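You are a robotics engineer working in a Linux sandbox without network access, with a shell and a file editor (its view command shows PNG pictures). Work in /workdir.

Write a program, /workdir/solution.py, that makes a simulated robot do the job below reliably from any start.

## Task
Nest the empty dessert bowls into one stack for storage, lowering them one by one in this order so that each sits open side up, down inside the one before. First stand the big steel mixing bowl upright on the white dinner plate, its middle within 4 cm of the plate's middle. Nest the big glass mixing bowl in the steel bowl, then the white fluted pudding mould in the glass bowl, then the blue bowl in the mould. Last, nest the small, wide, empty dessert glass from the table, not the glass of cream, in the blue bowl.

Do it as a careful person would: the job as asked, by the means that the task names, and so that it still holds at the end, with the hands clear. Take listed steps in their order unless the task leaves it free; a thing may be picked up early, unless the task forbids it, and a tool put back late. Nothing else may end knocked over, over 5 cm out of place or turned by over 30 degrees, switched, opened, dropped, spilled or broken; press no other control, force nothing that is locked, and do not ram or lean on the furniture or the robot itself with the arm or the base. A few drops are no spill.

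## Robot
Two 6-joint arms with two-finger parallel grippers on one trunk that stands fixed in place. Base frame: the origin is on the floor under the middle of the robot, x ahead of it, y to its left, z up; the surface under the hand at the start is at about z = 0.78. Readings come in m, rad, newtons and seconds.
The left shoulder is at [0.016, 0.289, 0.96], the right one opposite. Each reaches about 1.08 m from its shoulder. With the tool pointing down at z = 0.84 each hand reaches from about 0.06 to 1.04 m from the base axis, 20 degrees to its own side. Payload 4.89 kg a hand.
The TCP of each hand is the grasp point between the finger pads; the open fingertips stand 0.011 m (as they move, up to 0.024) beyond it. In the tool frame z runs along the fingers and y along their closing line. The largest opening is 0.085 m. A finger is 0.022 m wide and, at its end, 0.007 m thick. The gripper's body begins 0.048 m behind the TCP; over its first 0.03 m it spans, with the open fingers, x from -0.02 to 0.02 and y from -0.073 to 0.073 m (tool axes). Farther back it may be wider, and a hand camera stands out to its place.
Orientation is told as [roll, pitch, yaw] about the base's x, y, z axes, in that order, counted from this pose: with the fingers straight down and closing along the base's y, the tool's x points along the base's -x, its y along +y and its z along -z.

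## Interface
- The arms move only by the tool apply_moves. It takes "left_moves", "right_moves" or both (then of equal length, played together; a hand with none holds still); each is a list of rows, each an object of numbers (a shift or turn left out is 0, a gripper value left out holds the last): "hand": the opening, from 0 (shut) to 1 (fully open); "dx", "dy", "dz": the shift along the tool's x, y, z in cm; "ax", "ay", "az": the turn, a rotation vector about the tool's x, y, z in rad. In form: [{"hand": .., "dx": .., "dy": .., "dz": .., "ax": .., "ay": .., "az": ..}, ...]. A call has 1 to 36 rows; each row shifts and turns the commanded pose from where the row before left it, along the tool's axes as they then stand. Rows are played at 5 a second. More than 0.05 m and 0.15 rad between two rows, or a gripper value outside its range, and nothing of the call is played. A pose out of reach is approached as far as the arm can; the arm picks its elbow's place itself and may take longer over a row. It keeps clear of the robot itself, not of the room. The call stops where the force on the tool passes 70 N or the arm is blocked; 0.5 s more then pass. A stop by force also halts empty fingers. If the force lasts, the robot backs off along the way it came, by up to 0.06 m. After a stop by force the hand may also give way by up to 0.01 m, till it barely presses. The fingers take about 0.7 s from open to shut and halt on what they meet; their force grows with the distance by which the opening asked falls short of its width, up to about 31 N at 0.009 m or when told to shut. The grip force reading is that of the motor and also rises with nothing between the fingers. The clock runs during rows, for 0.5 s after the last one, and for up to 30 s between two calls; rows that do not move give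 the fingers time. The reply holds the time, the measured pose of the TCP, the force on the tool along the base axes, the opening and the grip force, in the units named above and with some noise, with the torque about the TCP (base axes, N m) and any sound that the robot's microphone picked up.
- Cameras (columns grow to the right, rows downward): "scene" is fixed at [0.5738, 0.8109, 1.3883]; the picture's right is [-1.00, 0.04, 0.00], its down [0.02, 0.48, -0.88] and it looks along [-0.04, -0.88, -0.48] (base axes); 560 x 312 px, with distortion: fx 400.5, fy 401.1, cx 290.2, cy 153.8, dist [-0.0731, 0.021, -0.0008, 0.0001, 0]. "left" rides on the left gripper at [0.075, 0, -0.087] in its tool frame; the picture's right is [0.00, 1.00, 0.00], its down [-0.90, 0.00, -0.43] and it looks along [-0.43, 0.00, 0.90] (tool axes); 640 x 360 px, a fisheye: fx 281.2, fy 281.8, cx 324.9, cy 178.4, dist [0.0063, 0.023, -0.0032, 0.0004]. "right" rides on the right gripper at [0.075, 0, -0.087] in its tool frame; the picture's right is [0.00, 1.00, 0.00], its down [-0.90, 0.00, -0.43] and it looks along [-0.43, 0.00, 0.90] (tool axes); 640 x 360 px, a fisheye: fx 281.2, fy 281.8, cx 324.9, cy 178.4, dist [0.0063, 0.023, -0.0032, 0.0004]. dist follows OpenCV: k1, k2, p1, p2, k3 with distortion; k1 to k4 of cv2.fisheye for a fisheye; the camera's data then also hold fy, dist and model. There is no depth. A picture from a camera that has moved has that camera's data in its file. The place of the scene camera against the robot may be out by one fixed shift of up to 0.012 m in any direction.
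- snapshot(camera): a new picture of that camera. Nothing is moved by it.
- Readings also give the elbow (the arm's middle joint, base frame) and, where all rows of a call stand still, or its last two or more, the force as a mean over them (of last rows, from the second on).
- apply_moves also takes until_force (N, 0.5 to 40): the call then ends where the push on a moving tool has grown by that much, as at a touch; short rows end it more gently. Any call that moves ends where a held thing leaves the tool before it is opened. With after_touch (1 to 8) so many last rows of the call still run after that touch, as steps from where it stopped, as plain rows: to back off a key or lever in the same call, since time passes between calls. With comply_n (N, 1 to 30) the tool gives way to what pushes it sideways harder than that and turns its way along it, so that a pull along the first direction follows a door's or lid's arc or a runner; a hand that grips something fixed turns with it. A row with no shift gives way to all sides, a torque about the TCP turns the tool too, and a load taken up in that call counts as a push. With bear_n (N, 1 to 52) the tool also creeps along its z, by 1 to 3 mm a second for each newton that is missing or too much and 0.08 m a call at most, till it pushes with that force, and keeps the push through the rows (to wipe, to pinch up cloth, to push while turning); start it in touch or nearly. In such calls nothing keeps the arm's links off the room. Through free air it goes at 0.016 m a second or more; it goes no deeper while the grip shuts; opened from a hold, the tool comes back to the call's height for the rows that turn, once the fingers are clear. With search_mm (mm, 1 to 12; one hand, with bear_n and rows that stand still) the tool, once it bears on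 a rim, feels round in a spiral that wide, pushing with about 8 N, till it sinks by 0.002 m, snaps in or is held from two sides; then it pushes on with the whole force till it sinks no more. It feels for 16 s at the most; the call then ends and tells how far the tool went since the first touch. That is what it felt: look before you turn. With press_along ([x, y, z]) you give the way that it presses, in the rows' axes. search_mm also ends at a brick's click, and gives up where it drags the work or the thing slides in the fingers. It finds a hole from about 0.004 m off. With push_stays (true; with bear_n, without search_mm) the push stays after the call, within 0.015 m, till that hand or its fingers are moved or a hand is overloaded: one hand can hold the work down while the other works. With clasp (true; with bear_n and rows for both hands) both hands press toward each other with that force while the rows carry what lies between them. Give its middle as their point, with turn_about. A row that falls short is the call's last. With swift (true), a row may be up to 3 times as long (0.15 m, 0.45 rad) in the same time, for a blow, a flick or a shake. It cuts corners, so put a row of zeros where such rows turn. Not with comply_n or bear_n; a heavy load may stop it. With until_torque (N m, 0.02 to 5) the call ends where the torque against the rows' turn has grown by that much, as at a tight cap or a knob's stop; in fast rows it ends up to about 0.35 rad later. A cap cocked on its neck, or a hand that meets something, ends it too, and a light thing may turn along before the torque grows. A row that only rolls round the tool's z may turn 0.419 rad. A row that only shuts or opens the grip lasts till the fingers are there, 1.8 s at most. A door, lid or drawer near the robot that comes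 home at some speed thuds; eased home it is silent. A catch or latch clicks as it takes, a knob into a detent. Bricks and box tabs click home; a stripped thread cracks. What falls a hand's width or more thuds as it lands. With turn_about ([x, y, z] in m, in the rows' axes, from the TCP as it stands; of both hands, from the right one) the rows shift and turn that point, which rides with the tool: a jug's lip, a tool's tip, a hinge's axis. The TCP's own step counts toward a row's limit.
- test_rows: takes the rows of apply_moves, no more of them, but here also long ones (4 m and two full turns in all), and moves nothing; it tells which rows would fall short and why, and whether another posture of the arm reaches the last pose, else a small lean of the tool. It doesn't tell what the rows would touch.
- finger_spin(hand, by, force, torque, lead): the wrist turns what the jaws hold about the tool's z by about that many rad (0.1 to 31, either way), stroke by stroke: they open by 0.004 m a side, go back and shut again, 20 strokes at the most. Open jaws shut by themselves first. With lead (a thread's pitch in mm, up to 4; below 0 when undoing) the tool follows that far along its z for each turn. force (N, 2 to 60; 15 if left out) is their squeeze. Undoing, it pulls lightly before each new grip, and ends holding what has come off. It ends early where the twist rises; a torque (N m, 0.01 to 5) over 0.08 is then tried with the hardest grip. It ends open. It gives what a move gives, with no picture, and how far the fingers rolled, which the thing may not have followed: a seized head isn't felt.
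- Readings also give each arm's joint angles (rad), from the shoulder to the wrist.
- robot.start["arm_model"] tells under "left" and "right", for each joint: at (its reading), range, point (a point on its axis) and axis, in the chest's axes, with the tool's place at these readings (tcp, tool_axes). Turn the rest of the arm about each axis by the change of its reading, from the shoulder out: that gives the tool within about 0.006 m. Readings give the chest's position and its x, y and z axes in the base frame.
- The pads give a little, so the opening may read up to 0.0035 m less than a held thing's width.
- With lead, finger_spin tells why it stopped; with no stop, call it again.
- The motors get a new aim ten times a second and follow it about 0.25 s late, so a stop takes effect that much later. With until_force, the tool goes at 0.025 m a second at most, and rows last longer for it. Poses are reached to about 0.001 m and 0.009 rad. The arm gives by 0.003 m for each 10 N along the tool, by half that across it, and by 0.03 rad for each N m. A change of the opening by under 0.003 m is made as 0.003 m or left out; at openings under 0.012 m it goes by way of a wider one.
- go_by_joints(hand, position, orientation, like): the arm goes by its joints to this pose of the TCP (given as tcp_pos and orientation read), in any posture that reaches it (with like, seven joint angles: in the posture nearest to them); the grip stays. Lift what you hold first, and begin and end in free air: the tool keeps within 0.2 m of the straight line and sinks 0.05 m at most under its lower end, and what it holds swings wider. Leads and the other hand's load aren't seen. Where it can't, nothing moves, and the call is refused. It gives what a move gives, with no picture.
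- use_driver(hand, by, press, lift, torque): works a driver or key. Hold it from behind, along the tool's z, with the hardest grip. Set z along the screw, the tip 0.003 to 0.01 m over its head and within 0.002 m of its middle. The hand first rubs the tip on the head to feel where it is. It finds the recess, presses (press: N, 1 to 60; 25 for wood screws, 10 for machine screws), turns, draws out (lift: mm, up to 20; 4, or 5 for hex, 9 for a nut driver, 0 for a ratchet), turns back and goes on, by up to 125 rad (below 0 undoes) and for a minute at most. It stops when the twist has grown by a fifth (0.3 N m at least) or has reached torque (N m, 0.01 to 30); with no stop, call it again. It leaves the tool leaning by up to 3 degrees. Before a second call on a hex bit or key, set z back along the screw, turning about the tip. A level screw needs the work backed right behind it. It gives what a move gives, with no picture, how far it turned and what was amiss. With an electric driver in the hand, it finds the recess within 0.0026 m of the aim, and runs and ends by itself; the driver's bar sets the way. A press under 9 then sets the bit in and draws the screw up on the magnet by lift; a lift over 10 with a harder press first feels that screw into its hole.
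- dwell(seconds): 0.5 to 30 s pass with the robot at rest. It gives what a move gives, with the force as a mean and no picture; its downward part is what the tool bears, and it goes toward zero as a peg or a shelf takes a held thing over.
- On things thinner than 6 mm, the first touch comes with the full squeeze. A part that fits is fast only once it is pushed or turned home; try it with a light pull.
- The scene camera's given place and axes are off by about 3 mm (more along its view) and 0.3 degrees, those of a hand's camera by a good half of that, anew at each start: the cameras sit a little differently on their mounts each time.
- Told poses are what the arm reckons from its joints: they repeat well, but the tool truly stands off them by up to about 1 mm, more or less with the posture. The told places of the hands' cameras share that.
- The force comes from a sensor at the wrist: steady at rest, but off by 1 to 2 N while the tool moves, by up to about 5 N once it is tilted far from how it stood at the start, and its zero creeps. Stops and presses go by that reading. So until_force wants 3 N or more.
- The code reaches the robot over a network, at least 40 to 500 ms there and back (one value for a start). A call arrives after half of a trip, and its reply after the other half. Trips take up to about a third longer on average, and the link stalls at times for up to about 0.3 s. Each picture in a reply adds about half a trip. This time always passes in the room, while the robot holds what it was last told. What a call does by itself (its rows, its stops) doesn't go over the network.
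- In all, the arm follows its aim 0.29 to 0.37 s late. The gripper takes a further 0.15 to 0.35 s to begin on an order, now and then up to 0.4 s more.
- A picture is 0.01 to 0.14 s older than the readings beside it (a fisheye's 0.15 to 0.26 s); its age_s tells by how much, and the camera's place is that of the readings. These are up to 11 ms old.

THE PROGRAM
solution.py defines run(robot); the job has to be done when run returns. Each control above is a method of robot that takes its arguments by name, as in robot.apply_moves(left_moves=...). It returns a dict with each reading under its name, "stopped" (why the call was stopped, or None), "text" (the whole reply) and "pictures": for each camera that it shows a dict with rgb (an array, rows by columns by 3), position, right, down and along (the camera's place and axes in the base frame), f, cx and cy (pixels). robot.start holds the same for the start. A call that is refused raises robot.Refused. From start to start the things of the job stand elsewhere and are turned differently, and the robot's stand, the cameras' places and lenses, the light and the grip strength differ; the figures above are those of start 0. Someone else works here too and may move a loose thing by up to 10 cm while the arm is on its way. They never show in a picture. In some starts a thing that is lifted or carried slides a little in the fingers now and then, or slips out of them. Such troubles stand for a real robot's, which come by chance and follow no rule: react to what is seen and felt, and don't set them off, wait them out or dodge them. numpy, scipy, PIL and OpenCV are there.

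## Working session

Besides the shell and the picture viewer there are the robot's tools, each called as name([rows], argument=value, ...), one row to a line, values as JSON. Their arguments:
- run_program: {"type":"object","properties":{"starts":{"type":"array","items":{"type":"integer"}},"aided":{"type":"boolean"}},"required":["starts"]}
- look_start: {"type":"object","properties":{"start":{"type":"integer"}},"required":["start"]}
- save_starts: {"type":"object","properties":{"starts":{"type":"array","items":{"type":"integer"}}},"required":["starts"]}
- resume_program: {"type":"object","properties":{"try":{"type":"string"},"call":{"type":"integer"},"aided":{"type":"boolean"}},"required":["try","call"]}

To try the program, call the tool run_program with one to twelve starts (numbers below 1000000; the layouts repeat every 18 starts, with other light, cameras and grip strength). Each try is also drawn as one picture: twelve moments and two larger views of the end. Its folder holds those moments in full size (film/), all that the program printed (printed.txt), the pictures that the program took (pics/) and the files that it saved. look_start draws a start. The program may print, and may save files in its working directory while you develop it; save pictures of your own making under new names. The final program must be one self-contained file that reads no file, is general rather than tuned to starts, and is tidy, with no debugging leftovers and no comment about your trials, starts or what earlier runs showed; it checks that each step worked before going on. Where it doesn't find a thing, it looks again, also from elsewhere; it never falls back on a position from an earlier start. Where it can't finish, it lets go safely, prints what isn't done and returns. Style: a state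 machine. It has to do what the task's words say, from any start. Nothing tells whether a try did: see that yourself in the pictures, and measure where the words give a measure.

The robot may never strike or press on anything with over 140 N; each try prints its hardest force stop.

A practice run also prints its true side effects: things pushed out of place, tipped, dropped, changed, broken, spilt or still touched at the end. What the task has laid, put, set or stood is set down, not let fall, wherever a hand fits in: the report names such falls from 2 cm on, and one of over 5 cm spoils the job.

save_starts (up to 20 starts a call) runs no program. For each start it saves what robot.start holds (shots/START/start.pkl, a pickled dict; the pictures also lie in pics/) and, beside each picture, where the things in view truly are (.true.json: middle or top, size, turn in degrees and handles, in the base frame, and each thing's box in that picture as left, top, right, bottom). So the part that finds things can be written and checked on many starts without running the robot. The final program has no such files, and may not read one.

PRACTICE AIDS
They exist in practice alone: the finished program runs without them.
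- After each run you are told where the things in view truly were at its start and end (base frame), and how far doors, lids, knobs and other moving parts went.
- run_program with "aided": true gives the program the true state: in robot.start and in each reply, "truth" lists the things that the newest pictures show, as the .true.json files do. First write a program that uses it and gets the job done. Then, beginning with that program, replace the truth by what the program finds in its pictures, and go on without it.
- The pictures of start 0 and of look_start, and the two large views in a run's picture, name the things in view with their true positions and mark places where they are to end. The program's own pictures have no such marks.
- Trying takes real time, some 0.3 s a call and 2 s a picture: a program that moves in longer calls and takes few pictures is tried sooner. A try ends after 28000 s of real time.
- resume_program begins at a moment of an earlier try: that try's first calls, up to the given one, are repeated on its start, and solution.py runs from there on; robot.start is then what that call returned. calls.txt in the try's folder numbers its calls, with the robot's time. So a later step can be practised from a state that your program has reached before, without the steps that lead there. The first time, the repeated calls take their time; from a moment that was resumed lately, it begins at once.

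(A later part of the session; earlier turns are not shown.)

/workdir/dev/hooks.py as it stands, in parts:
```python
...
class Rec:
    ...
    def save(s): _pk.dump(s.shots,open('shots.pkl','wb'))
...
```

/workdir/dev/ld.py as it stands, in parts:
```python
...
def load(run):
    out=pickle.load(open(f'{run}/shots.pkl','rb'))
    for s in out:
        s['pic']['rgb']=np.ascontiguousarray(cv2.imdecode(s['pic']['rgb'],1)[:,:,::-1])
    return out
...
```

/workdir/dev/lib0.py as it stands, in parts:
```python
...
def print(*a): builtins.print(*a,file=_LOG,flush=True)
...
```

View /workdir/runs/029_start5424/film.png

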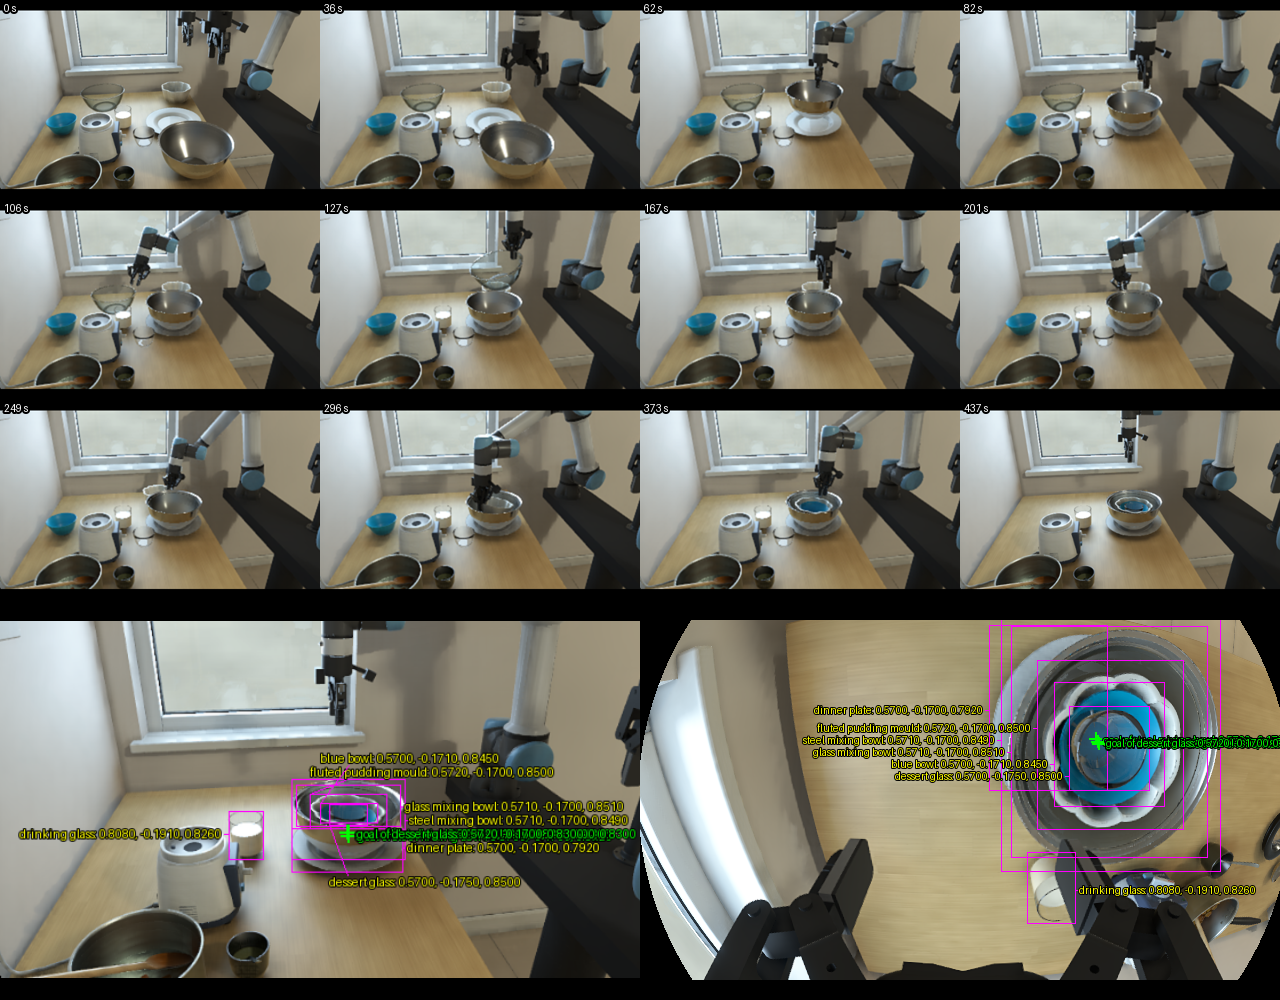

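```bash
cd /workdir && md5sum solution.py dev/final_v3.py && ls runs/029_start5424 && ls runs/029_start5424/pics | grep -v json | tr '\n' ' ' && echo && cat runs/029_start5424/printed.txt && sed -n 100,175p runs/029_start5424/calls.txt | cut -c1-220
```

```text
8948ebc6278848addedc6ac1c07d9f8c  solution.py
8948ebc6278848addedc6ac1c07d9f8c  dev/final_v3.py
calls.txt
film
film.png
pics
printed.txt
solution.py
000_left.png 000_right.png 000_scene.png 004_right.png 006_right.png 009_right.png 011_right.png 014_right.png 018_right.png 025_right.png 028_right.png 032_right.png 034_right.png 045_right.png 047_right.png 050_right.png 054_right.png 058_right.png 061_right.png 068_right.png 072_right.png 076_right.png 078_right.png 088_right.png 090_right.png 098_right.png 100_right.png 102_right.png 106_right.png 112_right.png 115_right.png 123_right.png 127_right.png 133_right.png 139_right.png 142_right.png 148_right.png 153_right.png 157_right.png 163_right.png 166_right.png 169_right.png 171_right.png 180_right.png 182_right.png 189_right.png 191_right.png 194_right.png 197_right.png 202_right.png 206_right.png 209_right.png 211_right.png 220_right.png 222_right.png 224_right.png 227_right.png 233_right.png 236_right.png 239_right.png 241_right.png 250_right.png 252_right.png 254_right.png 256_right.png 
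Done: all five vessels are nested on the plate.
100 211.6 s test_rows
101 216.1 s apply_moves
102 216.3 s snapshot
103 218.4 s apply_moves
104 221.6 s apply_moves
105 223.6 s apply_moves
106 227.5 s apply_moves
107 227.7 s snapshot
108 228.9 s test_rows
109 230.6 s apply_moves
110 232.9 s apply_moves
111 236.5 s apply_moves
112 236.7 s snapshot
113 237.4 s test_rows
114 241.8 s apply_moves
115 241.9 s snapshot
116 244.1 s apply_moves
117 247.2 s apply_moves
118 249.2 s apply_moves
119 253.1 s apply_moves
120 253.3 s snapshot
121 254.4 s test_rows
122 256.3 s apply_moves
123 258.5 s apply_moves
124 261.8 s apply_moves
125 262.0 s snapshot
126 262.7 s test_rows
127 267.6 s apply_moves
128 267.8 s snapshot
129 269.9 s apply_moves
130 273.1 s apply_moves
131 275.0 s apply_moves
132 278.9 s apply_moves
133 279.1 s snapshot
134 279.8 s test_rows
135 282.9 s apply_moves
136 283.1 s snapshot
137 283.7 s test_rows
138 287.4 s apply_moves
139 287.6 s snapshot
140 291.1 s apply_moves
141 291.3 s snapshot
142 293.1 s apply_moves
143 295.5 s apply_moves
144 297.3 s apply_moves
145 299.1 s apply_moves
146 301.6 s apply_moves
147 303.6 s apply_moves
148 306.8 s apply_moves
149 306.9 s snapshot
150 310.2 s apply_moves
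151 310.3 s snapshot
152 315.2 s apply_moves
153 319.0 s apply_moves
154 321.2 s apply_moves
155 323.4 s apply_moves
156 326.9 s apply_moves
157 327.1 s snapshot
158 330.4 s apply_moves
159 330.5 s snapshot
160 334.2 s apply_moves
161 334.3 s snapshot
162 334.9 s test_rows
163 340.0 s apply_moves
164 340.1 s snapshot
165 342.2 s apply_moves
166 344.6 s apply_moves
167 346.3 s apply_moves
168 349.7 s apply_moves
169 349.8 s snapshot
170 350.4 s test_rows
171 353.4 s apply_moves
172 353.5 s snapshot
173 354.2 s test_rows
174 358.7 s apply_moves
175 358.9 s snapshot
```

```bash
cd /workdir && wc -l solution.py && grep -n "^def \|^class \|    def " solution.py
```

```text
1222 solution.py
24:class Kind:
47:def unit(v):
51:def turn(rotvec):
55:def level_direction(angle):
59:def gap(a, b):
64:def gripper_boxes(width):
81:def box_points(box, count=2):
87:class View:
90:    def __init__(self, picture, tool):
107:    def _wood_colour(self, clear):
114:    def _clear_pixels(self, tool):
125:    def _covered(self, bodies):
133:    def without(self, points):
139:    def remount(self, mount):
144:    def project(self, points):
155:    def sample(image, pixels):
159:    def follow(self, loops, coarse=False):
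166:    def ring_map(self, kind, grid):
181:        def sweep(image, kernel):
190:class Rim:
199:    def tilt(self):
203:    def base(self):
207:    def middle(self):
210:    def sure(self, least_seen=0.3):
214:def rim_loops(kind, centres, axes, count=96):
223:def rim_scores(views, kind, centres, axes, coarse):
233:def rate(views, rim):
244:def fit_rim(views, start, shift, swing=(0.0, 0.0, 0.0), spin=0.04, pivot=None, frame=np.eye(3), possible=None):
256:    def poses(steps):
281:def best_fit(views, rims):
289:def nearest_on_rim(kind, centre, axes, point):
294:def fit_held(view, pose, held):
296:    def between_pads(centres, axes):
310:def colour_at(views, points):
322:def looks_like(views, rim):
338:def find_upright(views, kind, taken, around=(0.72, -0.1), span=0.56, floor=TABLE_Z, empty=True):
365:def counter_end(views, ends, outward):
372:def calibrate(views, rims):
401:class Pose:
406:    def pointing_down(position, yaw=0.0, lean=(0.0, 0.0)):
410:    def angles(self):
417:    def shifted(self, by):
420:    def backed(self, distance):
423:    def backed_to(self, z):
427:    def at_height(self, z):
430:    def toward(self, goal, shares):
436:    def carry(self, rim):
440:    def hold(self, rim):
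445:class Arm:
448:    def __init__(self, robot, side):
458:    def _read(self, name):
462:    def pose(self):
466:    def width(self):
470:    def emptied(self):
475:    def upward_force(self):
478:    def _forward(self, angles):
490:    def reach(self, poses):
505:    def within_reach(self, pose):
512:    def _row(here, there):
517:    def can_follow(self, waypoints):
522:    def _rows(self, waypoints, speed):
535:    def _play(self, rows, goal, touch=None):
548:    def move(self, *waypoints, speed=0.22, width=None):
554:    def feel(self, *waypoints, touch, speed=0.025):
558:    def set_width(self, width):
561:    def open_toward(self, goal, width):
567:    def look(self, mount):
578:class Handling:
594:    def touch(self):
599:    def carry_tilt(self):
604:    def carry_room(self):
624:def grip_pose(handling, rim, bearing, side, extra_lean=0.0):
636:def gripper_points(width):
640:def outer_radius(kind, height):
645:def shell_points(rim):
653:class Room:
659:    def clearance(self, points):
671:def placed(poses, points):
676:def posture_cost(arm, poses, room):
685:def roomy_bearings(rim):
691:def cheapest(cost, count=10):
695:def plan_grip(arm, handling, rim, room, shunned):
720:def plan_aside(arm, start, held, room):
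735:def holding_pose(held, base, bearing, tilt=0.0, pivot=0.0):
743:def standing_pose(held, base, bearing, tilt):
750:def rim_at_fingers(held):
755:def gripped_bearing(pose, held):
760:def plan_carry(arm, handling, held, host, base, room):
780:def viewpoint(target, yaw, height, sideways=0.0):
803:class State(Enum):
824:class Job:
827:    def __init__(self, robot):
846:    def run(self):
862:    def fail(self, trouble):
869:    def handling(self):
873:    def stack(self):
877:    def outermost(self):
882:    def room(self):
886:    def seat(self):
893:    def look(self):
896:    def look_from(self, pose, width=None):
900:    def look_at_stack(self):
904:    def travel(self, goal, width=None):
912:    def note(self, views, kind, **region):
920:    def locate(self, kind):
935:    def watch_neighbours(self, view, target):
943:    def move_stack(self, rim):
949:    def follow_stack(self, views):
958:    def check_stack(self, view):
963:    def check_hold(self):
974:    def hold_is_firm(self):
981:    def plan_way(self):
990:    def seated_pose(self):
994:    def home_pose(self, tilt):
999:    def let_go(self):
1010:    def survey(self):
1026:    def find(self):
1032:    def approach(self):
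1047:    def pinch(self):
1063:    def lift(self):
1078:    def put_back(self):
1096:    def rise(self):
1103:    def carry(self):
1110:    def seek_stack(self):
1121:    def align(self):
1131:    def lower(self):
1150:    def release(self):
1154:    def inspect(self):
1182:    def level(self):
1197:    def verify(self):
1207:    def recover(self):
1214:    def give_up(self):
1221:def run(robot):
```

```bash
cd /workdir && sed -n 800,1222p solution.py
```

```text
NUDGES = (0.0, -0.004, 0.004, -0.002)    # toward the gripped side, for each try at seating a vessel


class State(Enum):
    SURVEY = auto()
    FIND = auto()
    APPROACH = auto()
    PINCH = auto()
    LIFT = auto()
    PUT_BACK = auto()
    RISE = auto()
    CARRY = auto()
    SEEK_STACK = auto()
    ALIGN = auto()
    LOWER = auto()
    RELEASE = auto()
    INSPECT = auto()
    LEVEL = auto()
    VERIFY = auto()
    RECOVER = auto()
    GIVE_UP = auto()
    DONE = auto()


class Job:
    """Each state is a method of the same name that returns the next state."""

    def __init__(self, robot):
        self.robot = robot
        self.arm = Arm(robot, "right")
        self.mount = np.zeros(6)
        self.places = {}             # kind -> its rim as last seen
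        self.counter = None          # its right and its far edge
        self.nested = 0              # how many vessels of ORDER are in the stack
        self.visits = Counter()
        self.shunned = []            # bearings at which a pinch of this vessel failed
        self.grip = None             # bearing, side and extra lean of the planned pinch
        self.held = None             # the held vessel's rim in the tool's frame
        self.first_hold = None       # the same right after the pinch
        self.hold_seen = False       # whether the last picture showed that rim
        self.unloaded = 0.0          # the wrist's upward force before the pinch
        self.home = None             # a free spot for it on the table
        self.bearing = None          # of its gripped side over the stack
        self.stack_lost = False
        self.trouble = ""

    def run(self):
        state = State.SURVEY
        while state is not State.DONE:
            self.visits[state] += 1
            if self.visits[state] > MOST_VISITS:
                state = self.fail(f"the step {state.name} did not succeed in {MOST_VISITS} tries")
            try:
                state = getattr(self, state.name.lower())()
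            except self.robot.Refused as refusal:
                state = State.DONE if state is State.GIVE_UP else self.fail(f"a call was refused: {refusal}")
        if self.trouble:
            left = "".join(f"; the {handling.kind.name} is not in the stack" for handling in ORDER[self.nested:])
            print(f"Not done: {self.trouble}{left}.")
        else:
            print("Done: all five vessels are nested on the plate.")

    def fail(self, trouble):
        self.trouble = trouble
        return State.GIVE_UP

    # ---- what is known

    @property
    def handling(self):
        return ORDER[self.nested]

    @property
    def stack(self):
        return [PLATE] + [handling.kind for handling in ORDER[:self.nested]]

    @property
    def outermost(self):
        """The rim by which the stack is followed: the plate's, then the steel bowl's."""
        return self.places[STEEL if self.nested else PLATE]

    @property
    def room(self):
        return Room([rim for kind, rim in self.places.items() if kind != self.handling.kind], *self.counter)

    @property
    def seat(self):
        """Where the foot of the vessel in turn comes to rest."""
        height = TABLE_Z + sum(handling.seat for handling in ORDER[:self.nested + 1])
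        return np.array([*self.outermost.middle[:2], height])

    # ---- looking

    def look(self):
        return self.arm.look(self.mount)

    def look_from(self, pose, width=None):
        self.travel(self.arm.within_reach(pose), width)
        return self.look()

    def look_at_stack(self):
        top = np.array([*self.seat[:2], TABLE_Z + STEEL.height])
        return [self.look_from(viewpoint(top, 0.0, 0.25, sideways), FULL_OPENING) for sideways in (0.17, -0.17)]

    def travel(self, goal, width=None):
        """Take the empty hand to a pose by way of the free space over the things."""
        here = self.arm.aim
        if here.position[2] < TRAVEL_Z - 0.005:
            self.arm.move(self.arm.within_reach(here.backed_to(TRAVEL_Z)))
        over = goal.backed_to(TRAVEL_Z)
        return self.arm.move(*([goal] if goal.position[2] >= TRAVEL_Z else [over, goal]), width=width)

    def note(self, views, kind, **region):
        """Seek a thing on the table in these views and note its place; True if it was found."""
        taken = [rim for other, rim in self.places.items() if other != kind]
        rim = find_upright(views, kind, taken, **region)
        if rim:
            self.places[kind] = rim
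        return rim is not None

    def locate(self, kind):
        """Look for a thing from above its last place, then from all over the counter."""
        if kind in self.places:
            last = np.array([*self.places[kind].middle[:2], TABLE_Z + kind.height])
            yaw = float(np.arctan2(*(last - self.arm.joint_points[0])[1::-1]))
            view = self.look_from(viewpoint(last, yaw, 0.3), FULL_OPENING)
            if self.note([view], kind, around=last, span=0.15):
                self.watch_neighbours(view, kind)
                return True
            del self.places[kind]
        for spot in SEARCH_SPOTS:
            if self.note([self.look_from(Pose.pointing_down(*spot), FULL_OPENING)], kind):
                return self.locate(kind)
        return False

    def watch_neighbours(self, view, target):
        """Follow any other loose thing in this view that is no longer where it was."""
        for kind, rim in list(self.places.items()):
            if kind != target and kind not in self.stack:
                again = fit_rim([view], rim, (0.004, 0.004, 0.0))
                if again.seen > 0.6 and not again.sure():
                    self.note([view], kind, around=rim.centre, span=0.12)

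    def move_stack(self, rim):
        """Note a new place of the stack's outermost rim; what lies in it goes along."""
        shift = (rim.centre - self.places[rim.kind].centre) * [1, 1, 0]
        for kind in self.stack[self.stack.index(rim.kind):]:
            self.places[kind] = replace(self.places[kind], centre=self.places[kind].centre + shift)

    def follow_stack(self, views):
        """Refit the stack's outermost rim; False unless it is seen at its last place, or seen nearly whole."""
        last = self.outermost
        rim = best_fit(views, [fit_rim(views, last, (spread, spread, 0.0)) for spread in (0.004, 0.015)])
        found = rim.sure(0.12) and (gap(rim.centre, last.centre) < 0.008 or rim.seen > 0.7)
        if found:
            self.move_stack(rim)
        return found

    def check_stack(self, view):
        """Whether the vessel may go down: the stack is in its place, or has been sought and found there."""
        self.stack_lost = not self.follow_stack([view]) and self.visits[State.SEEK_STACK] < 2
        return not self.stack_lost

    def check_hold(self):
        """Measure how the vessel hangs. Gives the view past it, or None if the fingers are empty."""
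        if self.arm.emptied:
            return None
        view, pose = self.look(), self.arm.pose
        rim = fit_held(view, pose, self.held)
        self.hold_seen = rim.sure(0.2)
        if self.hold_seen:
            self.held = pose.hold(rim)
        return view if rim.kind.colour == "clear" else view.without(shell_points(pose.carry(self.held)))

    def hold_is_firm(self):
        """The wall is still deep between the pads and the vessel has not swung; less will do after two regrips."""
        most_swing, least_depth = (12, 0.7) if self.visits[State.PUT_BACK] < 2 else (25, 0.5)
        swing = np.degrees(np.arccos(np.clip(self.first_hold.axes[:, 2] @ self.held.axes[:, 2], -1, 1)))
        depth = (PAD_REACH - rim_at_fingers(self.held)[2]) / self.handling.depth
        return self.hold_seen and swing < most_swing and depth > least_depth

    def plan_way(self):
        """The first and last pose of the way over to the stack, for the hold as it now is; or None."""
        plan = plan_carry(self.arm, self.handling, self.held, self.places[self.handling.host], self.seat, self.room)
        if plan is None:
            self.shunned.append(self.grip[0])
            return None
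        self.bearing, way = plan
        return way

    def seated_pose(self):
        nudge = NUDGES[min(self.visits[State.LOWER], len(NUDGES)) - 1] * level_direction(self.bearing)
        return holding_pose(self.held, self.seat + nudge, self.bearing, self.handling.tilt, self.handling.pivot)

    def home_pose(self, tilt):
        """Stands the held vessel on its free spot, rocked by `tilt`, or by more if the hand would lean too far."""
        poses = [standing_pose(self.held, self.home, self.grip[0], tilt + more) for more in range(0, 45, 5)]
        return next((pose for pose in poses if pose.axes[2, 2] < -np.cos(np.radians(35))), poses[-1])

    def let_go(self):
        """Loosen the pinch, open further by moving the inner finger alone, and draw the fingers out."""
        arm = self.arm
        inward = np.sign(self.held.centre[1]) * arm.aim.axes[:, 1]
        self.places[self.handling.kind], self.held = arm.pose.carry(self.held), None
        arm.set_width(max(0.0125, arm.width + 0.006))
        arm.open_toward(arm.aim.shifted(0.006 * inward), arm.width + 0.012)
        arm.move(arm.aim.backed(self.handling.depth + 0.012), speed=0.05)

    # ---- states

    def survey(self):
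        Arm(self.robot, "left").move(Pose.pointing_down(PARKING))
        views = [self.look_from(Pose.pointing_down(*spot), FULL_OPENING) for spot in SURVEY_SPOTS]
        for kind in KINDS:
            self.note(views, kind)
        self.mount = calibrate(views, [rim for kind, rim in self.places.items() if kind != BLENDER])
        for view in views:
            view.remount(self.mount)
        self.places = {kind: fit_rim(views, rim, (0.003, 0.003, 0.0)) for kind, rim in self.places.items()}
        self.counter = (-0.4 - counter_end(views, ((0.45, -0.4, TABLE_Z), (0.95, -0.4, TABLE_Z)), (0, -1, 0)),
                        0.9 + counter_end(views, ((0.9, -0.45, TABLE_Z), (0.9, -0.05, TABLE_Z)), (1, 0, 0)))
        for kind in KINDS:
            if kind not in self.places and not self.locate(kind) and kind == PLATE:
                return self.fail("the plate was not found")
        return State.FIND

    def find(self):
        kind = self.handling.kind
        if not self.locate(kind):
            return self.fail(f"the {kind.name} was not found standing on the counter")
        return State.APPROACH

    def approach(self):
        handling = self.handling
        self.grip = plan_grip(self.arm, handling, self.places[handling.kind], self.room, self.shunned)
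        if self.grip is None:
            return self.fail(f"the hand cannot get at the {handling.kind.name}")
        above = grip_pose(handling, self.places[handling.kind], *self.grip).backed(handling.depth + 0.02)
        if not self.travel(above, handling.thickness + GRIP_OPENING):
            self.shunned.append(self.grip[0])
            return State.FIND
        rim = fit_rim([self.look()], self.places[handling.kind], (0.003, 0.003, 0.0))
        if not rim.sure():
            return State.FIND
        self.places[handling.kind] = rim
        return State.PINCH

    def pinch(self):
        arm, handling = self.arm, self.handling
        goal = grip_pose(handling, self.places[handling.kind], *self.grip)
        above = goal.backed(handling.depth + 0.01)
        arm.move(above, speed=0.05)
        if arm.feel(goal, touch=4.0):
            self.unloaded = arm.upward_force
            arm.set_width(0.0)
            if abs(arm.width - handling.thickness) < 0.6 * handling.thickness:
                self.first_hold = self.held = arm.pose.hold(self.places[handling.kind])
                return State.LIFT
            arm.set_width(handling.thickness + GRIP_OPENING)
        self.shunned.append(self.grip[0])
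        arm.move(above, speed=0.05)
        return State.FIND

    def lift(self):
        arm, handling = self.arm, self.handling
        base, bearing = self.places[handling.kind].base, gripped_bearing(arm.pose, self.held)
        rocked = [standing_pose(self.held, base, bearing, share * handling.carry_tilt) for share in (0.5, 1.0)]
        aside = plan_aside(arm, rocked[-1], self.held, self.room)
        self.home = base + aside
        raised = rocked[-1].shifted(TRIAL_LIFT * UP)
        arrived = arm.move(*rocked, raised, raised.shifted(aside), speed=0.07)
        if self.check_hold() is None:
            return State.RECOVER
        borne = self.unloaded - arm.upward_force
        if arrived and self.hold_is_firm() and borne > 0.75 * handling.weight - 1.5:
            return State.RISE
        return State.PUT_BACK

    def put_back(self):
        """Set the vessel down on its free spot and rock it upright there."""
        arm, handling = self.arm, self.handling
        goal = self.home_pose(handling.carry_tilt)
        if gap(arm.aim.position, goal.position) > 0.08:
            arm.move(arm.aim.at_height(HIGH_Z), arm.within_reach(goal.at_height(HIGH_Z)), speed=0.15)
        if not arm.emptied:
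            arm.move(goal.at_height(np.clip(arm.aim.position[2], goal.position[2] + 0.015, goal.position[2] + 0.05)),
                     speed=0.12)
        if not arm.emptied:
            arm.feel(goal.shifted(-0.015 * UP), touch=handling.touch)
        if self.check_hold() is None:
            return State.RECOVER
        if handling.carry_tilt:
            arm.feel(self.home_pose(handling.carry_tilt / 2), self.home_pose(0.0), touch=handling.touch + 3)
        self.let_go()
        return State.SEEK_STACK if self.stack_lost else State.FIND

    def rise(self):
        way = self.plan_way()
        arrived = way and self.arm.move(way[0], speed=0.12)
        if self.check_hold() is None:
            return State.RECOVER
        return State.CARRY if arrived and self.hold_is_firm() else State.PUT_BACK

    def carry(self):
        way = self.plan_way()
        if way is None:
            return State.PUT_BACK
        self.arm.move(*way, speed=0.18)
        return State.ALIGN

    def seek_stack(self):
        """Find out, with the empty hand, where the stack has gone."""
        last, self.stack_lost = self.outermost, False
        for sideways in (0.0, 0.15, -0.15):
            view = self.look_from(viewpoint(last.centre, 0.0, 0.33, sideways), FULL_OPENING)
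            rim = find_upright([view], last.kind, [], last.centre, 0.15, floor=last.base[2], empty=False)
            if rim:
                self.move_stack(rim)
                return State.FIND
        return self.fail(f"the {last.kind.name} was not found again")

    def align(self):
        """Bring the vessel down to a little over its seat, gripped side raised."""
        view = self.check_hold()
        if view is None:
            return State.RECOVER
        if not self.check_stack(view):
            return State.PUT_BACK
        self.arm.move(self.seated_pose().shifted(0.04 * UP), speed=0.1)
        return State.LOWER

    def lower(self):
        arm = self.arm
        view = self.check_hold()
        if view is None:
            return State.RECOVER
        if not self.check_stack(view):
            return State.PUT_BACK
        goal = self.seated_pose()
        arm.move(goal.at_height(max(arm.aim.position[2], goal.position[2] + 0.02)), speed=0.05)
        if not arm.emptied:
            arm.feel(goal.shifted(-0.02 * UP), touch=self.handling.touch)
        if arm.emptied:
            return State.RECOVER
        slack = self.handling.slack + (0.013 if self.visits[State.LOWER] >= len(NUDGES) else 0.0)
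        if arm.pose.position[2] < goal.position[2] + slack:
            return State.RELEASE
        arm.move(arm.aim.shifted(0.025 * UP), speed=0.06)
        return State.LOWER

    def release(self):
        self.let_go()
        return State.INSPECT

    def inspect(self):
        """Measure from two sides how the vessel sits in the stack."""
        handling, kind = self.handling, self.handling.kind
        views = self.look_at_stack()
        if self.nested:
            self.follow_stack(views)
        last, seat = self.places[kind], self.seat
        level = Rim(kind, seat + kind.height * UP, turn(np.arctan2(last.axes[1, 0], last.axes[0, 0]) * UP))
        rim = best_fit(views, [fit_rim(views, start, (0.005, 0.005, 0.002), (0.08, 0.08, 0.0), 0.08,
                                       seat + handling.pivot * UP) for start in (last, level)])
        if not rim.sure():
            return State.FIND
        self.places[kind] = rim
        if kind == STEEL:
            self.follow_stack([view.without(shell_points(rim)) for view in views])
        off_centre, presses = gap(rim.middle, self.seat) > handling.play, self.visits[State.LEVEL]
        if off_centre and kind == STEEL:
            return State.APPROACH
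        if presses < len(LEVEL_TILTS):
            if off_centre or rim.tilt > max(LEVEL_TILTS[presses], self.places[handling.host].tilt + OWN_TILT):
                return State.LEVEL
        if rim.tilt > PASSABLE_TILT or rim.base[2] > seat[2] + 0.025:
            return self.fail(f"the {kind.name} does not sit down in the {handling.host.name}")
        self.nested += 1
        self.visits.clear()
        self.shunned.clear()
        return State.FIND if self.nested < len(ORDER) else State.VERIFY

    def level(self):
        """Press the rim down with shut fingers, on the side where the foot has ridden up the host's wall."""
        arm, handling = self.arm, self.handling
        rim = self.places[handling.kind]
        out = unit((rim.base - self.seat) * [1, 1, 0])
        high = rim.centre + handling.wall * unit(out - rim.axes[:, 2] * (out @ rim.axes[:, 2]))
        low = self.seat + (handling.wall - 0.0045) * out
        low[2] = min(low[2] + rim.kind.height + 0.003, high[2] - LEAST_PRESS)
        yaw = np.arctan(-out[0] / (out[1] + 1e-9))
        start, end = (Pose.pointing_down(tip + PAD_REACH * UP, yaw) for tip in (high, low))
        self.travel(start.shifted(0.012 * UP), 0.0)
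        arm.feel(start, end, touch=15.0, speed=0.012)
        arm.move(arm.aim.shifted(0.02 * UP), speed=0.05)
        return State.INSPECT

    def verify(self):
        """Last of all, see that the plate's middle is still under the steel bowl."""
        steel, plate = self.places[STEEL], self.places[PLATE]
        views = [view.without(shell_points(steel)) for view in self.look_at_stack()]
        under = replace(plate, centre=np.array([*steel.middle[:2], plate.centre[2]]))
        plate = best_fit(views, [fit_rim(views, start, (0.005, 0.005, 0.0)) for start in (plate, under)])
        if gap(steel.middle, plate.centre) > PLATE_TOLERANCE:
            return self.fail("the steel bowl is no longer on the plate's middle")
        return State.DONE

    def recover(self):
        """The vessel has left the fingers: draw back and find out where it went."""
        rim = self.places[self.handling.kind] = self.arm.pose.carry(self.held)
        self.held = None
        self.arm.move(self.arm.aim.backed(0.03), speed=0.05, width=self.handling.thickness + GRIP_OPENING)
        return State.INSPECT if gap(rim.middle, self.seat) < STEEL.radius else State.FIND

    def give_up(self):
        if self.held is not None:
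            self.put_back()
        self.travel(self.arm.within_reach(self.arm.aim.backed_to(HIGH_Z)))
        return State.DONE


def run(robot):
    Job(robot).run()
```

```bash
cd /workdir && python3 - <<'E'
from PIL import Image, ImageDraw
ids=[102,106,112,115,123,127,133,139,142,148,153,157,163,166,169,171]
W,H=480,270
im=Image.new('RGB',(W*4,H*4))
for k,i in enumerate(ids):
    p=Image.open(f'runs/029_start5424/pics/{i:03d}_right.png').convert('RGB').resize((W,H))
    ImageDraw.Draw(p).text((5,5),str(i),fill=(255,0,0))
    im.paste(p,((k%4)*W,(k//4)*H))
im.save('/tmp/m5424.png')
E
awk '$4=="snapshot"{n++; printf "%d:%s@%s ", n,$1,$2}' runs/029_start5424/calls.txt; echo; sed -n 60,100p runs/029_start5424/calls.txt
```

```text
1:3@7.3 2:5@11.2 3:7@15.1 4:9@18.9 5:11@36.3 6:14@42.2 7:19@54.2 8:22@57.5 9:25@62.1 10:27@64.9 11:35@82.1 12:37@85.6 13:39@89.5 14:42@94.8 15:45@100.5 16:48@105.7 17:53@117.5 18:56@122.4 19:59@127.3 20:61@131.5 21:69@147.9 22:71@151.4 23:77@167.5 24:79@170.9 25:81@174.0 26:84@179.4 27:89@190.9 28:92@194.9 29:99@210.9 30:102@216.3 31:107@227.7 32:112@236.7 33:115@241.9 34:120@253.3 35:125@262.0 36:128@267.8 37:133@279.1 38:136@283.1 39:139@287.6 40:141@291.3 41:149@306.9 42:151@310.3 43:157@327.1 44:159@330.5 45:161@334.3 46:164@340.1 47:169@349.8 48:172@353.5 49:175@358.9 50:177@362.1 51:185@378.1 52:187@381.5 53:189@385.4 54:192@389.9 55:197@399.5 56:200@403.5 57:203@407.4 58:205@410.6 59:213@425.7 60:215@429.2 61:217@433.1 62:219@436.5 
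60 131.3 s apply_moves
61 131.5 s snapshot
62 133.6 s apply_moves
63 136.3 s apply_moves
64 137.9 s apply_moves
65 139.7 s apply_moves
66 142.4 s apply_moves
67 144.4 s apply_moves
68 147.8 s apply_moves
69 147.9 s snapshot
70 151.3 s apply_moves
71 151.4 s snapshot
72 156.0 s apply_moves
73 160.0 s apply_moves
74 162.2 s apply_moves
75 164.2 s apply_moves
76 167.3 s apply_moves
77 167.5 s snapshot
78 170.8 s apply_moves
79 170.9 s snapshot
80 173.9 s apply_moves
81 174.0 s snapshot
82 174.7 s test_rows
83 179.3 s apply_moves
84 179.4 s snapshot
85 181.6 s apply_moves
86 184.7 s apply_moves
87 186.7 s apply_moves
88 190.7 s apply_moves
89 190.9 s snapshot
90 192.8 s apply_moves
91 194.8 s apply_moves
92 194.9 s snapshot
93 199.0 s apply_moves
94 200.8 s apply_moves
95 202.6 s apply_moves
96 205.1 s apply_moves
97 207.3 s apply_moves
98 210.8 s apply_moves
99 210.9 s snapshot
100 211.6 s test_rows
```

View /tmp/m5424.png

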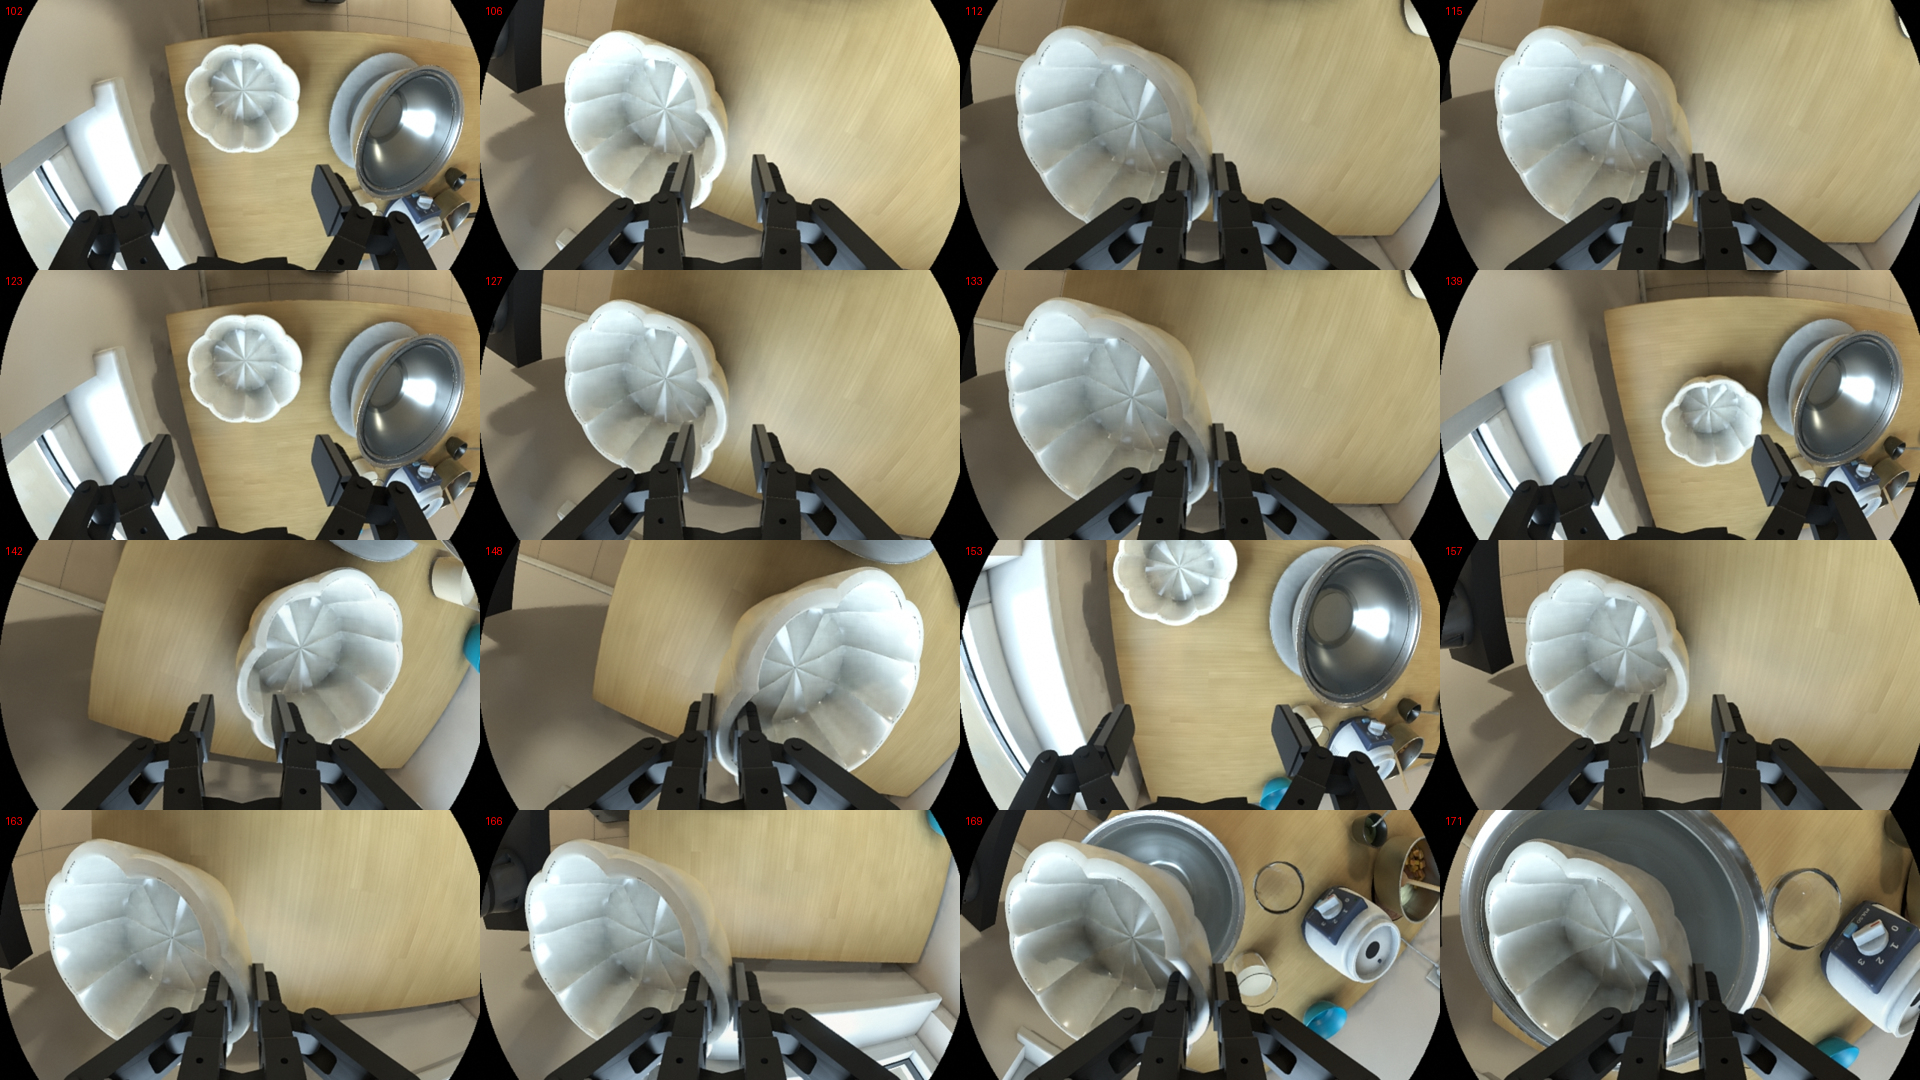

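```bash
cd /workdir && ls runs/029_start5424/film && python3 - <<'E'
import json,glob,re,numpy as np
for i in (102,112,123,133,139,148,153,163,166):
    d=json.load(open(f'runs/029_start5424/pics/{i:03d}_right.json'))
    print(i,np.round(d['position'],3),np.round(d['along'],2))
print()
for r in sorted(glob.glob('runs/028_*')+glob.glob('runs/029_*')):
    try: L=[l.split() for l in open(r+'/calls.txt')]
    except Exception as e: print(r,e); continue
    s=''.join({'apply_moves':'m','snapshot':'s','test_rows':'t'}.get(l[3],'?') for l in L if len(l)>3)
    print(r,len(s),'lift-check followed by empty fingers:',len(re.findall('mmmmstmmms',s)),open(r+'/printed.txt').read().strip())
E
```

```text
00_0s.png
01_36s.png
02_62s.png
03_82s.png
04_106s.png
05_127s.png
06_167s.png
07_201s.png
08_249s.png
09_296s.png
10_373s.png
11_437s.png
102 [ 0.411 -0.454  1.158] [ 0.43 -0.04 -0.9 ]
112 [ 0.55  -0.368  0.994] [ 0.17 -0.39 -0.9 ]
123 [ 0.412 -0.455  1.159] [ 0.43 -0.04 -0.9 ]
133 [ 0.555 -0.37   0.995] [ 0.15 -0.4  -0.91]
139 [ 0.42  -0.453  1.16 ] [ 0.43 -0.04 -0.9 ]
148 [ 0.514 -0.383  0.993] [ 0.17 -0.4  -0.9 ]
153 [ 0.52  -0.419  1.16 ] [ 0.43  0.   -0.9 ]
163 [ 0.568 -0.383  0.994] [ 0.05 -0.43 -0.9 ]
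166 [ 0.568 -0.384  1.166] [ 0.05 -0.43 -0.9 ]

runs/028_start5409 161 lift-check followed by empty fingers: 0 Done: all five vessels are nested on the plate.
runs/028_start5410 169 lift-check followed by empty fingers: 0 Done: all five vessels are nested on the plate.
runs/028_start5411 161 lift-check followed by empty fingers: 0 Done: all five vessels are nested on the plate.
runs/028_start5412 169 lift-check followed by empty fingers: 0 Done: all five vessels are nested on the plate.
runs/028_start5413 175 lift-check followed by empty fingers: 0 Done: all five vessels are nested on the plate.
runs/028_start5414 161 lift-check followed by empty fingers: 0 Done: all five vessels are nested on the plate.
runs/028_start5415 161 lift-check followed by empty fingers: 0 Done: all five vessels are nested on the plate.
runs/028_start5416 169 lift-check followed by empty fingers: 0 Done: all five vessels are nested on the plate.
runs/028_start5417 167 lift-check followed by empty fingers: 0 Done: all five vessels are nested on the plate.
runs/029_start5418 161 lift-check followed by empty fingers: 0 Done: all five vessels are nested on the plate.
runs/029_start5419 161 lift-check followed by empty fingers: 0 Done: all five vessels are nested on the plate.
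runs/029_start5420 161 lift-check followed by empty fingers: 0 Done: all five vessels are nested on the plate.
runs/029_start5421 161 lift-check followed by empty fingers: 0 Done: all five vessels are nested on the plate.
runs/029_start5422 161 lift-check followed by empty fingers: 0 Done: all five vessels are nested on the plate.
runs/029_start5423 161 lift-check followed by empty fingers: 0 Done: all five vessels are nested on the plate.
runs/029_start5424 219 lift-check followed by empty fingers: 2 Done: all five vessels are nested on the plate.
runs/029_start5425 171 lift-check followed by empty fingers: 0 Done: all five vessels are nested on the plate.
runs/029_start5426 185 lift-check followed by empty fingers: 0 Done: all five vessels are nested on the plate.
```

View /workdir/runs/029_start5424/film.png

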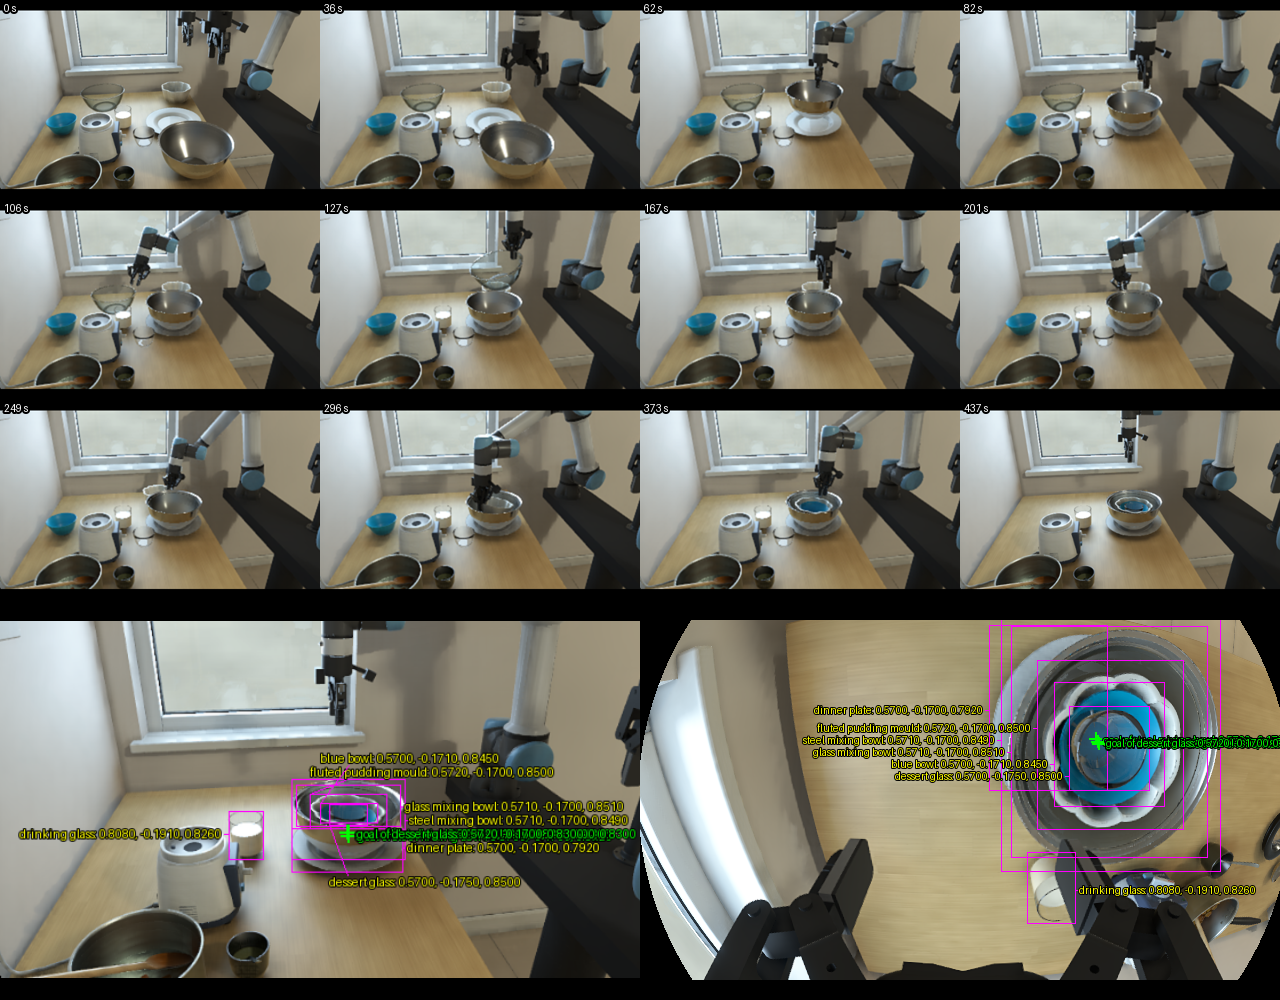

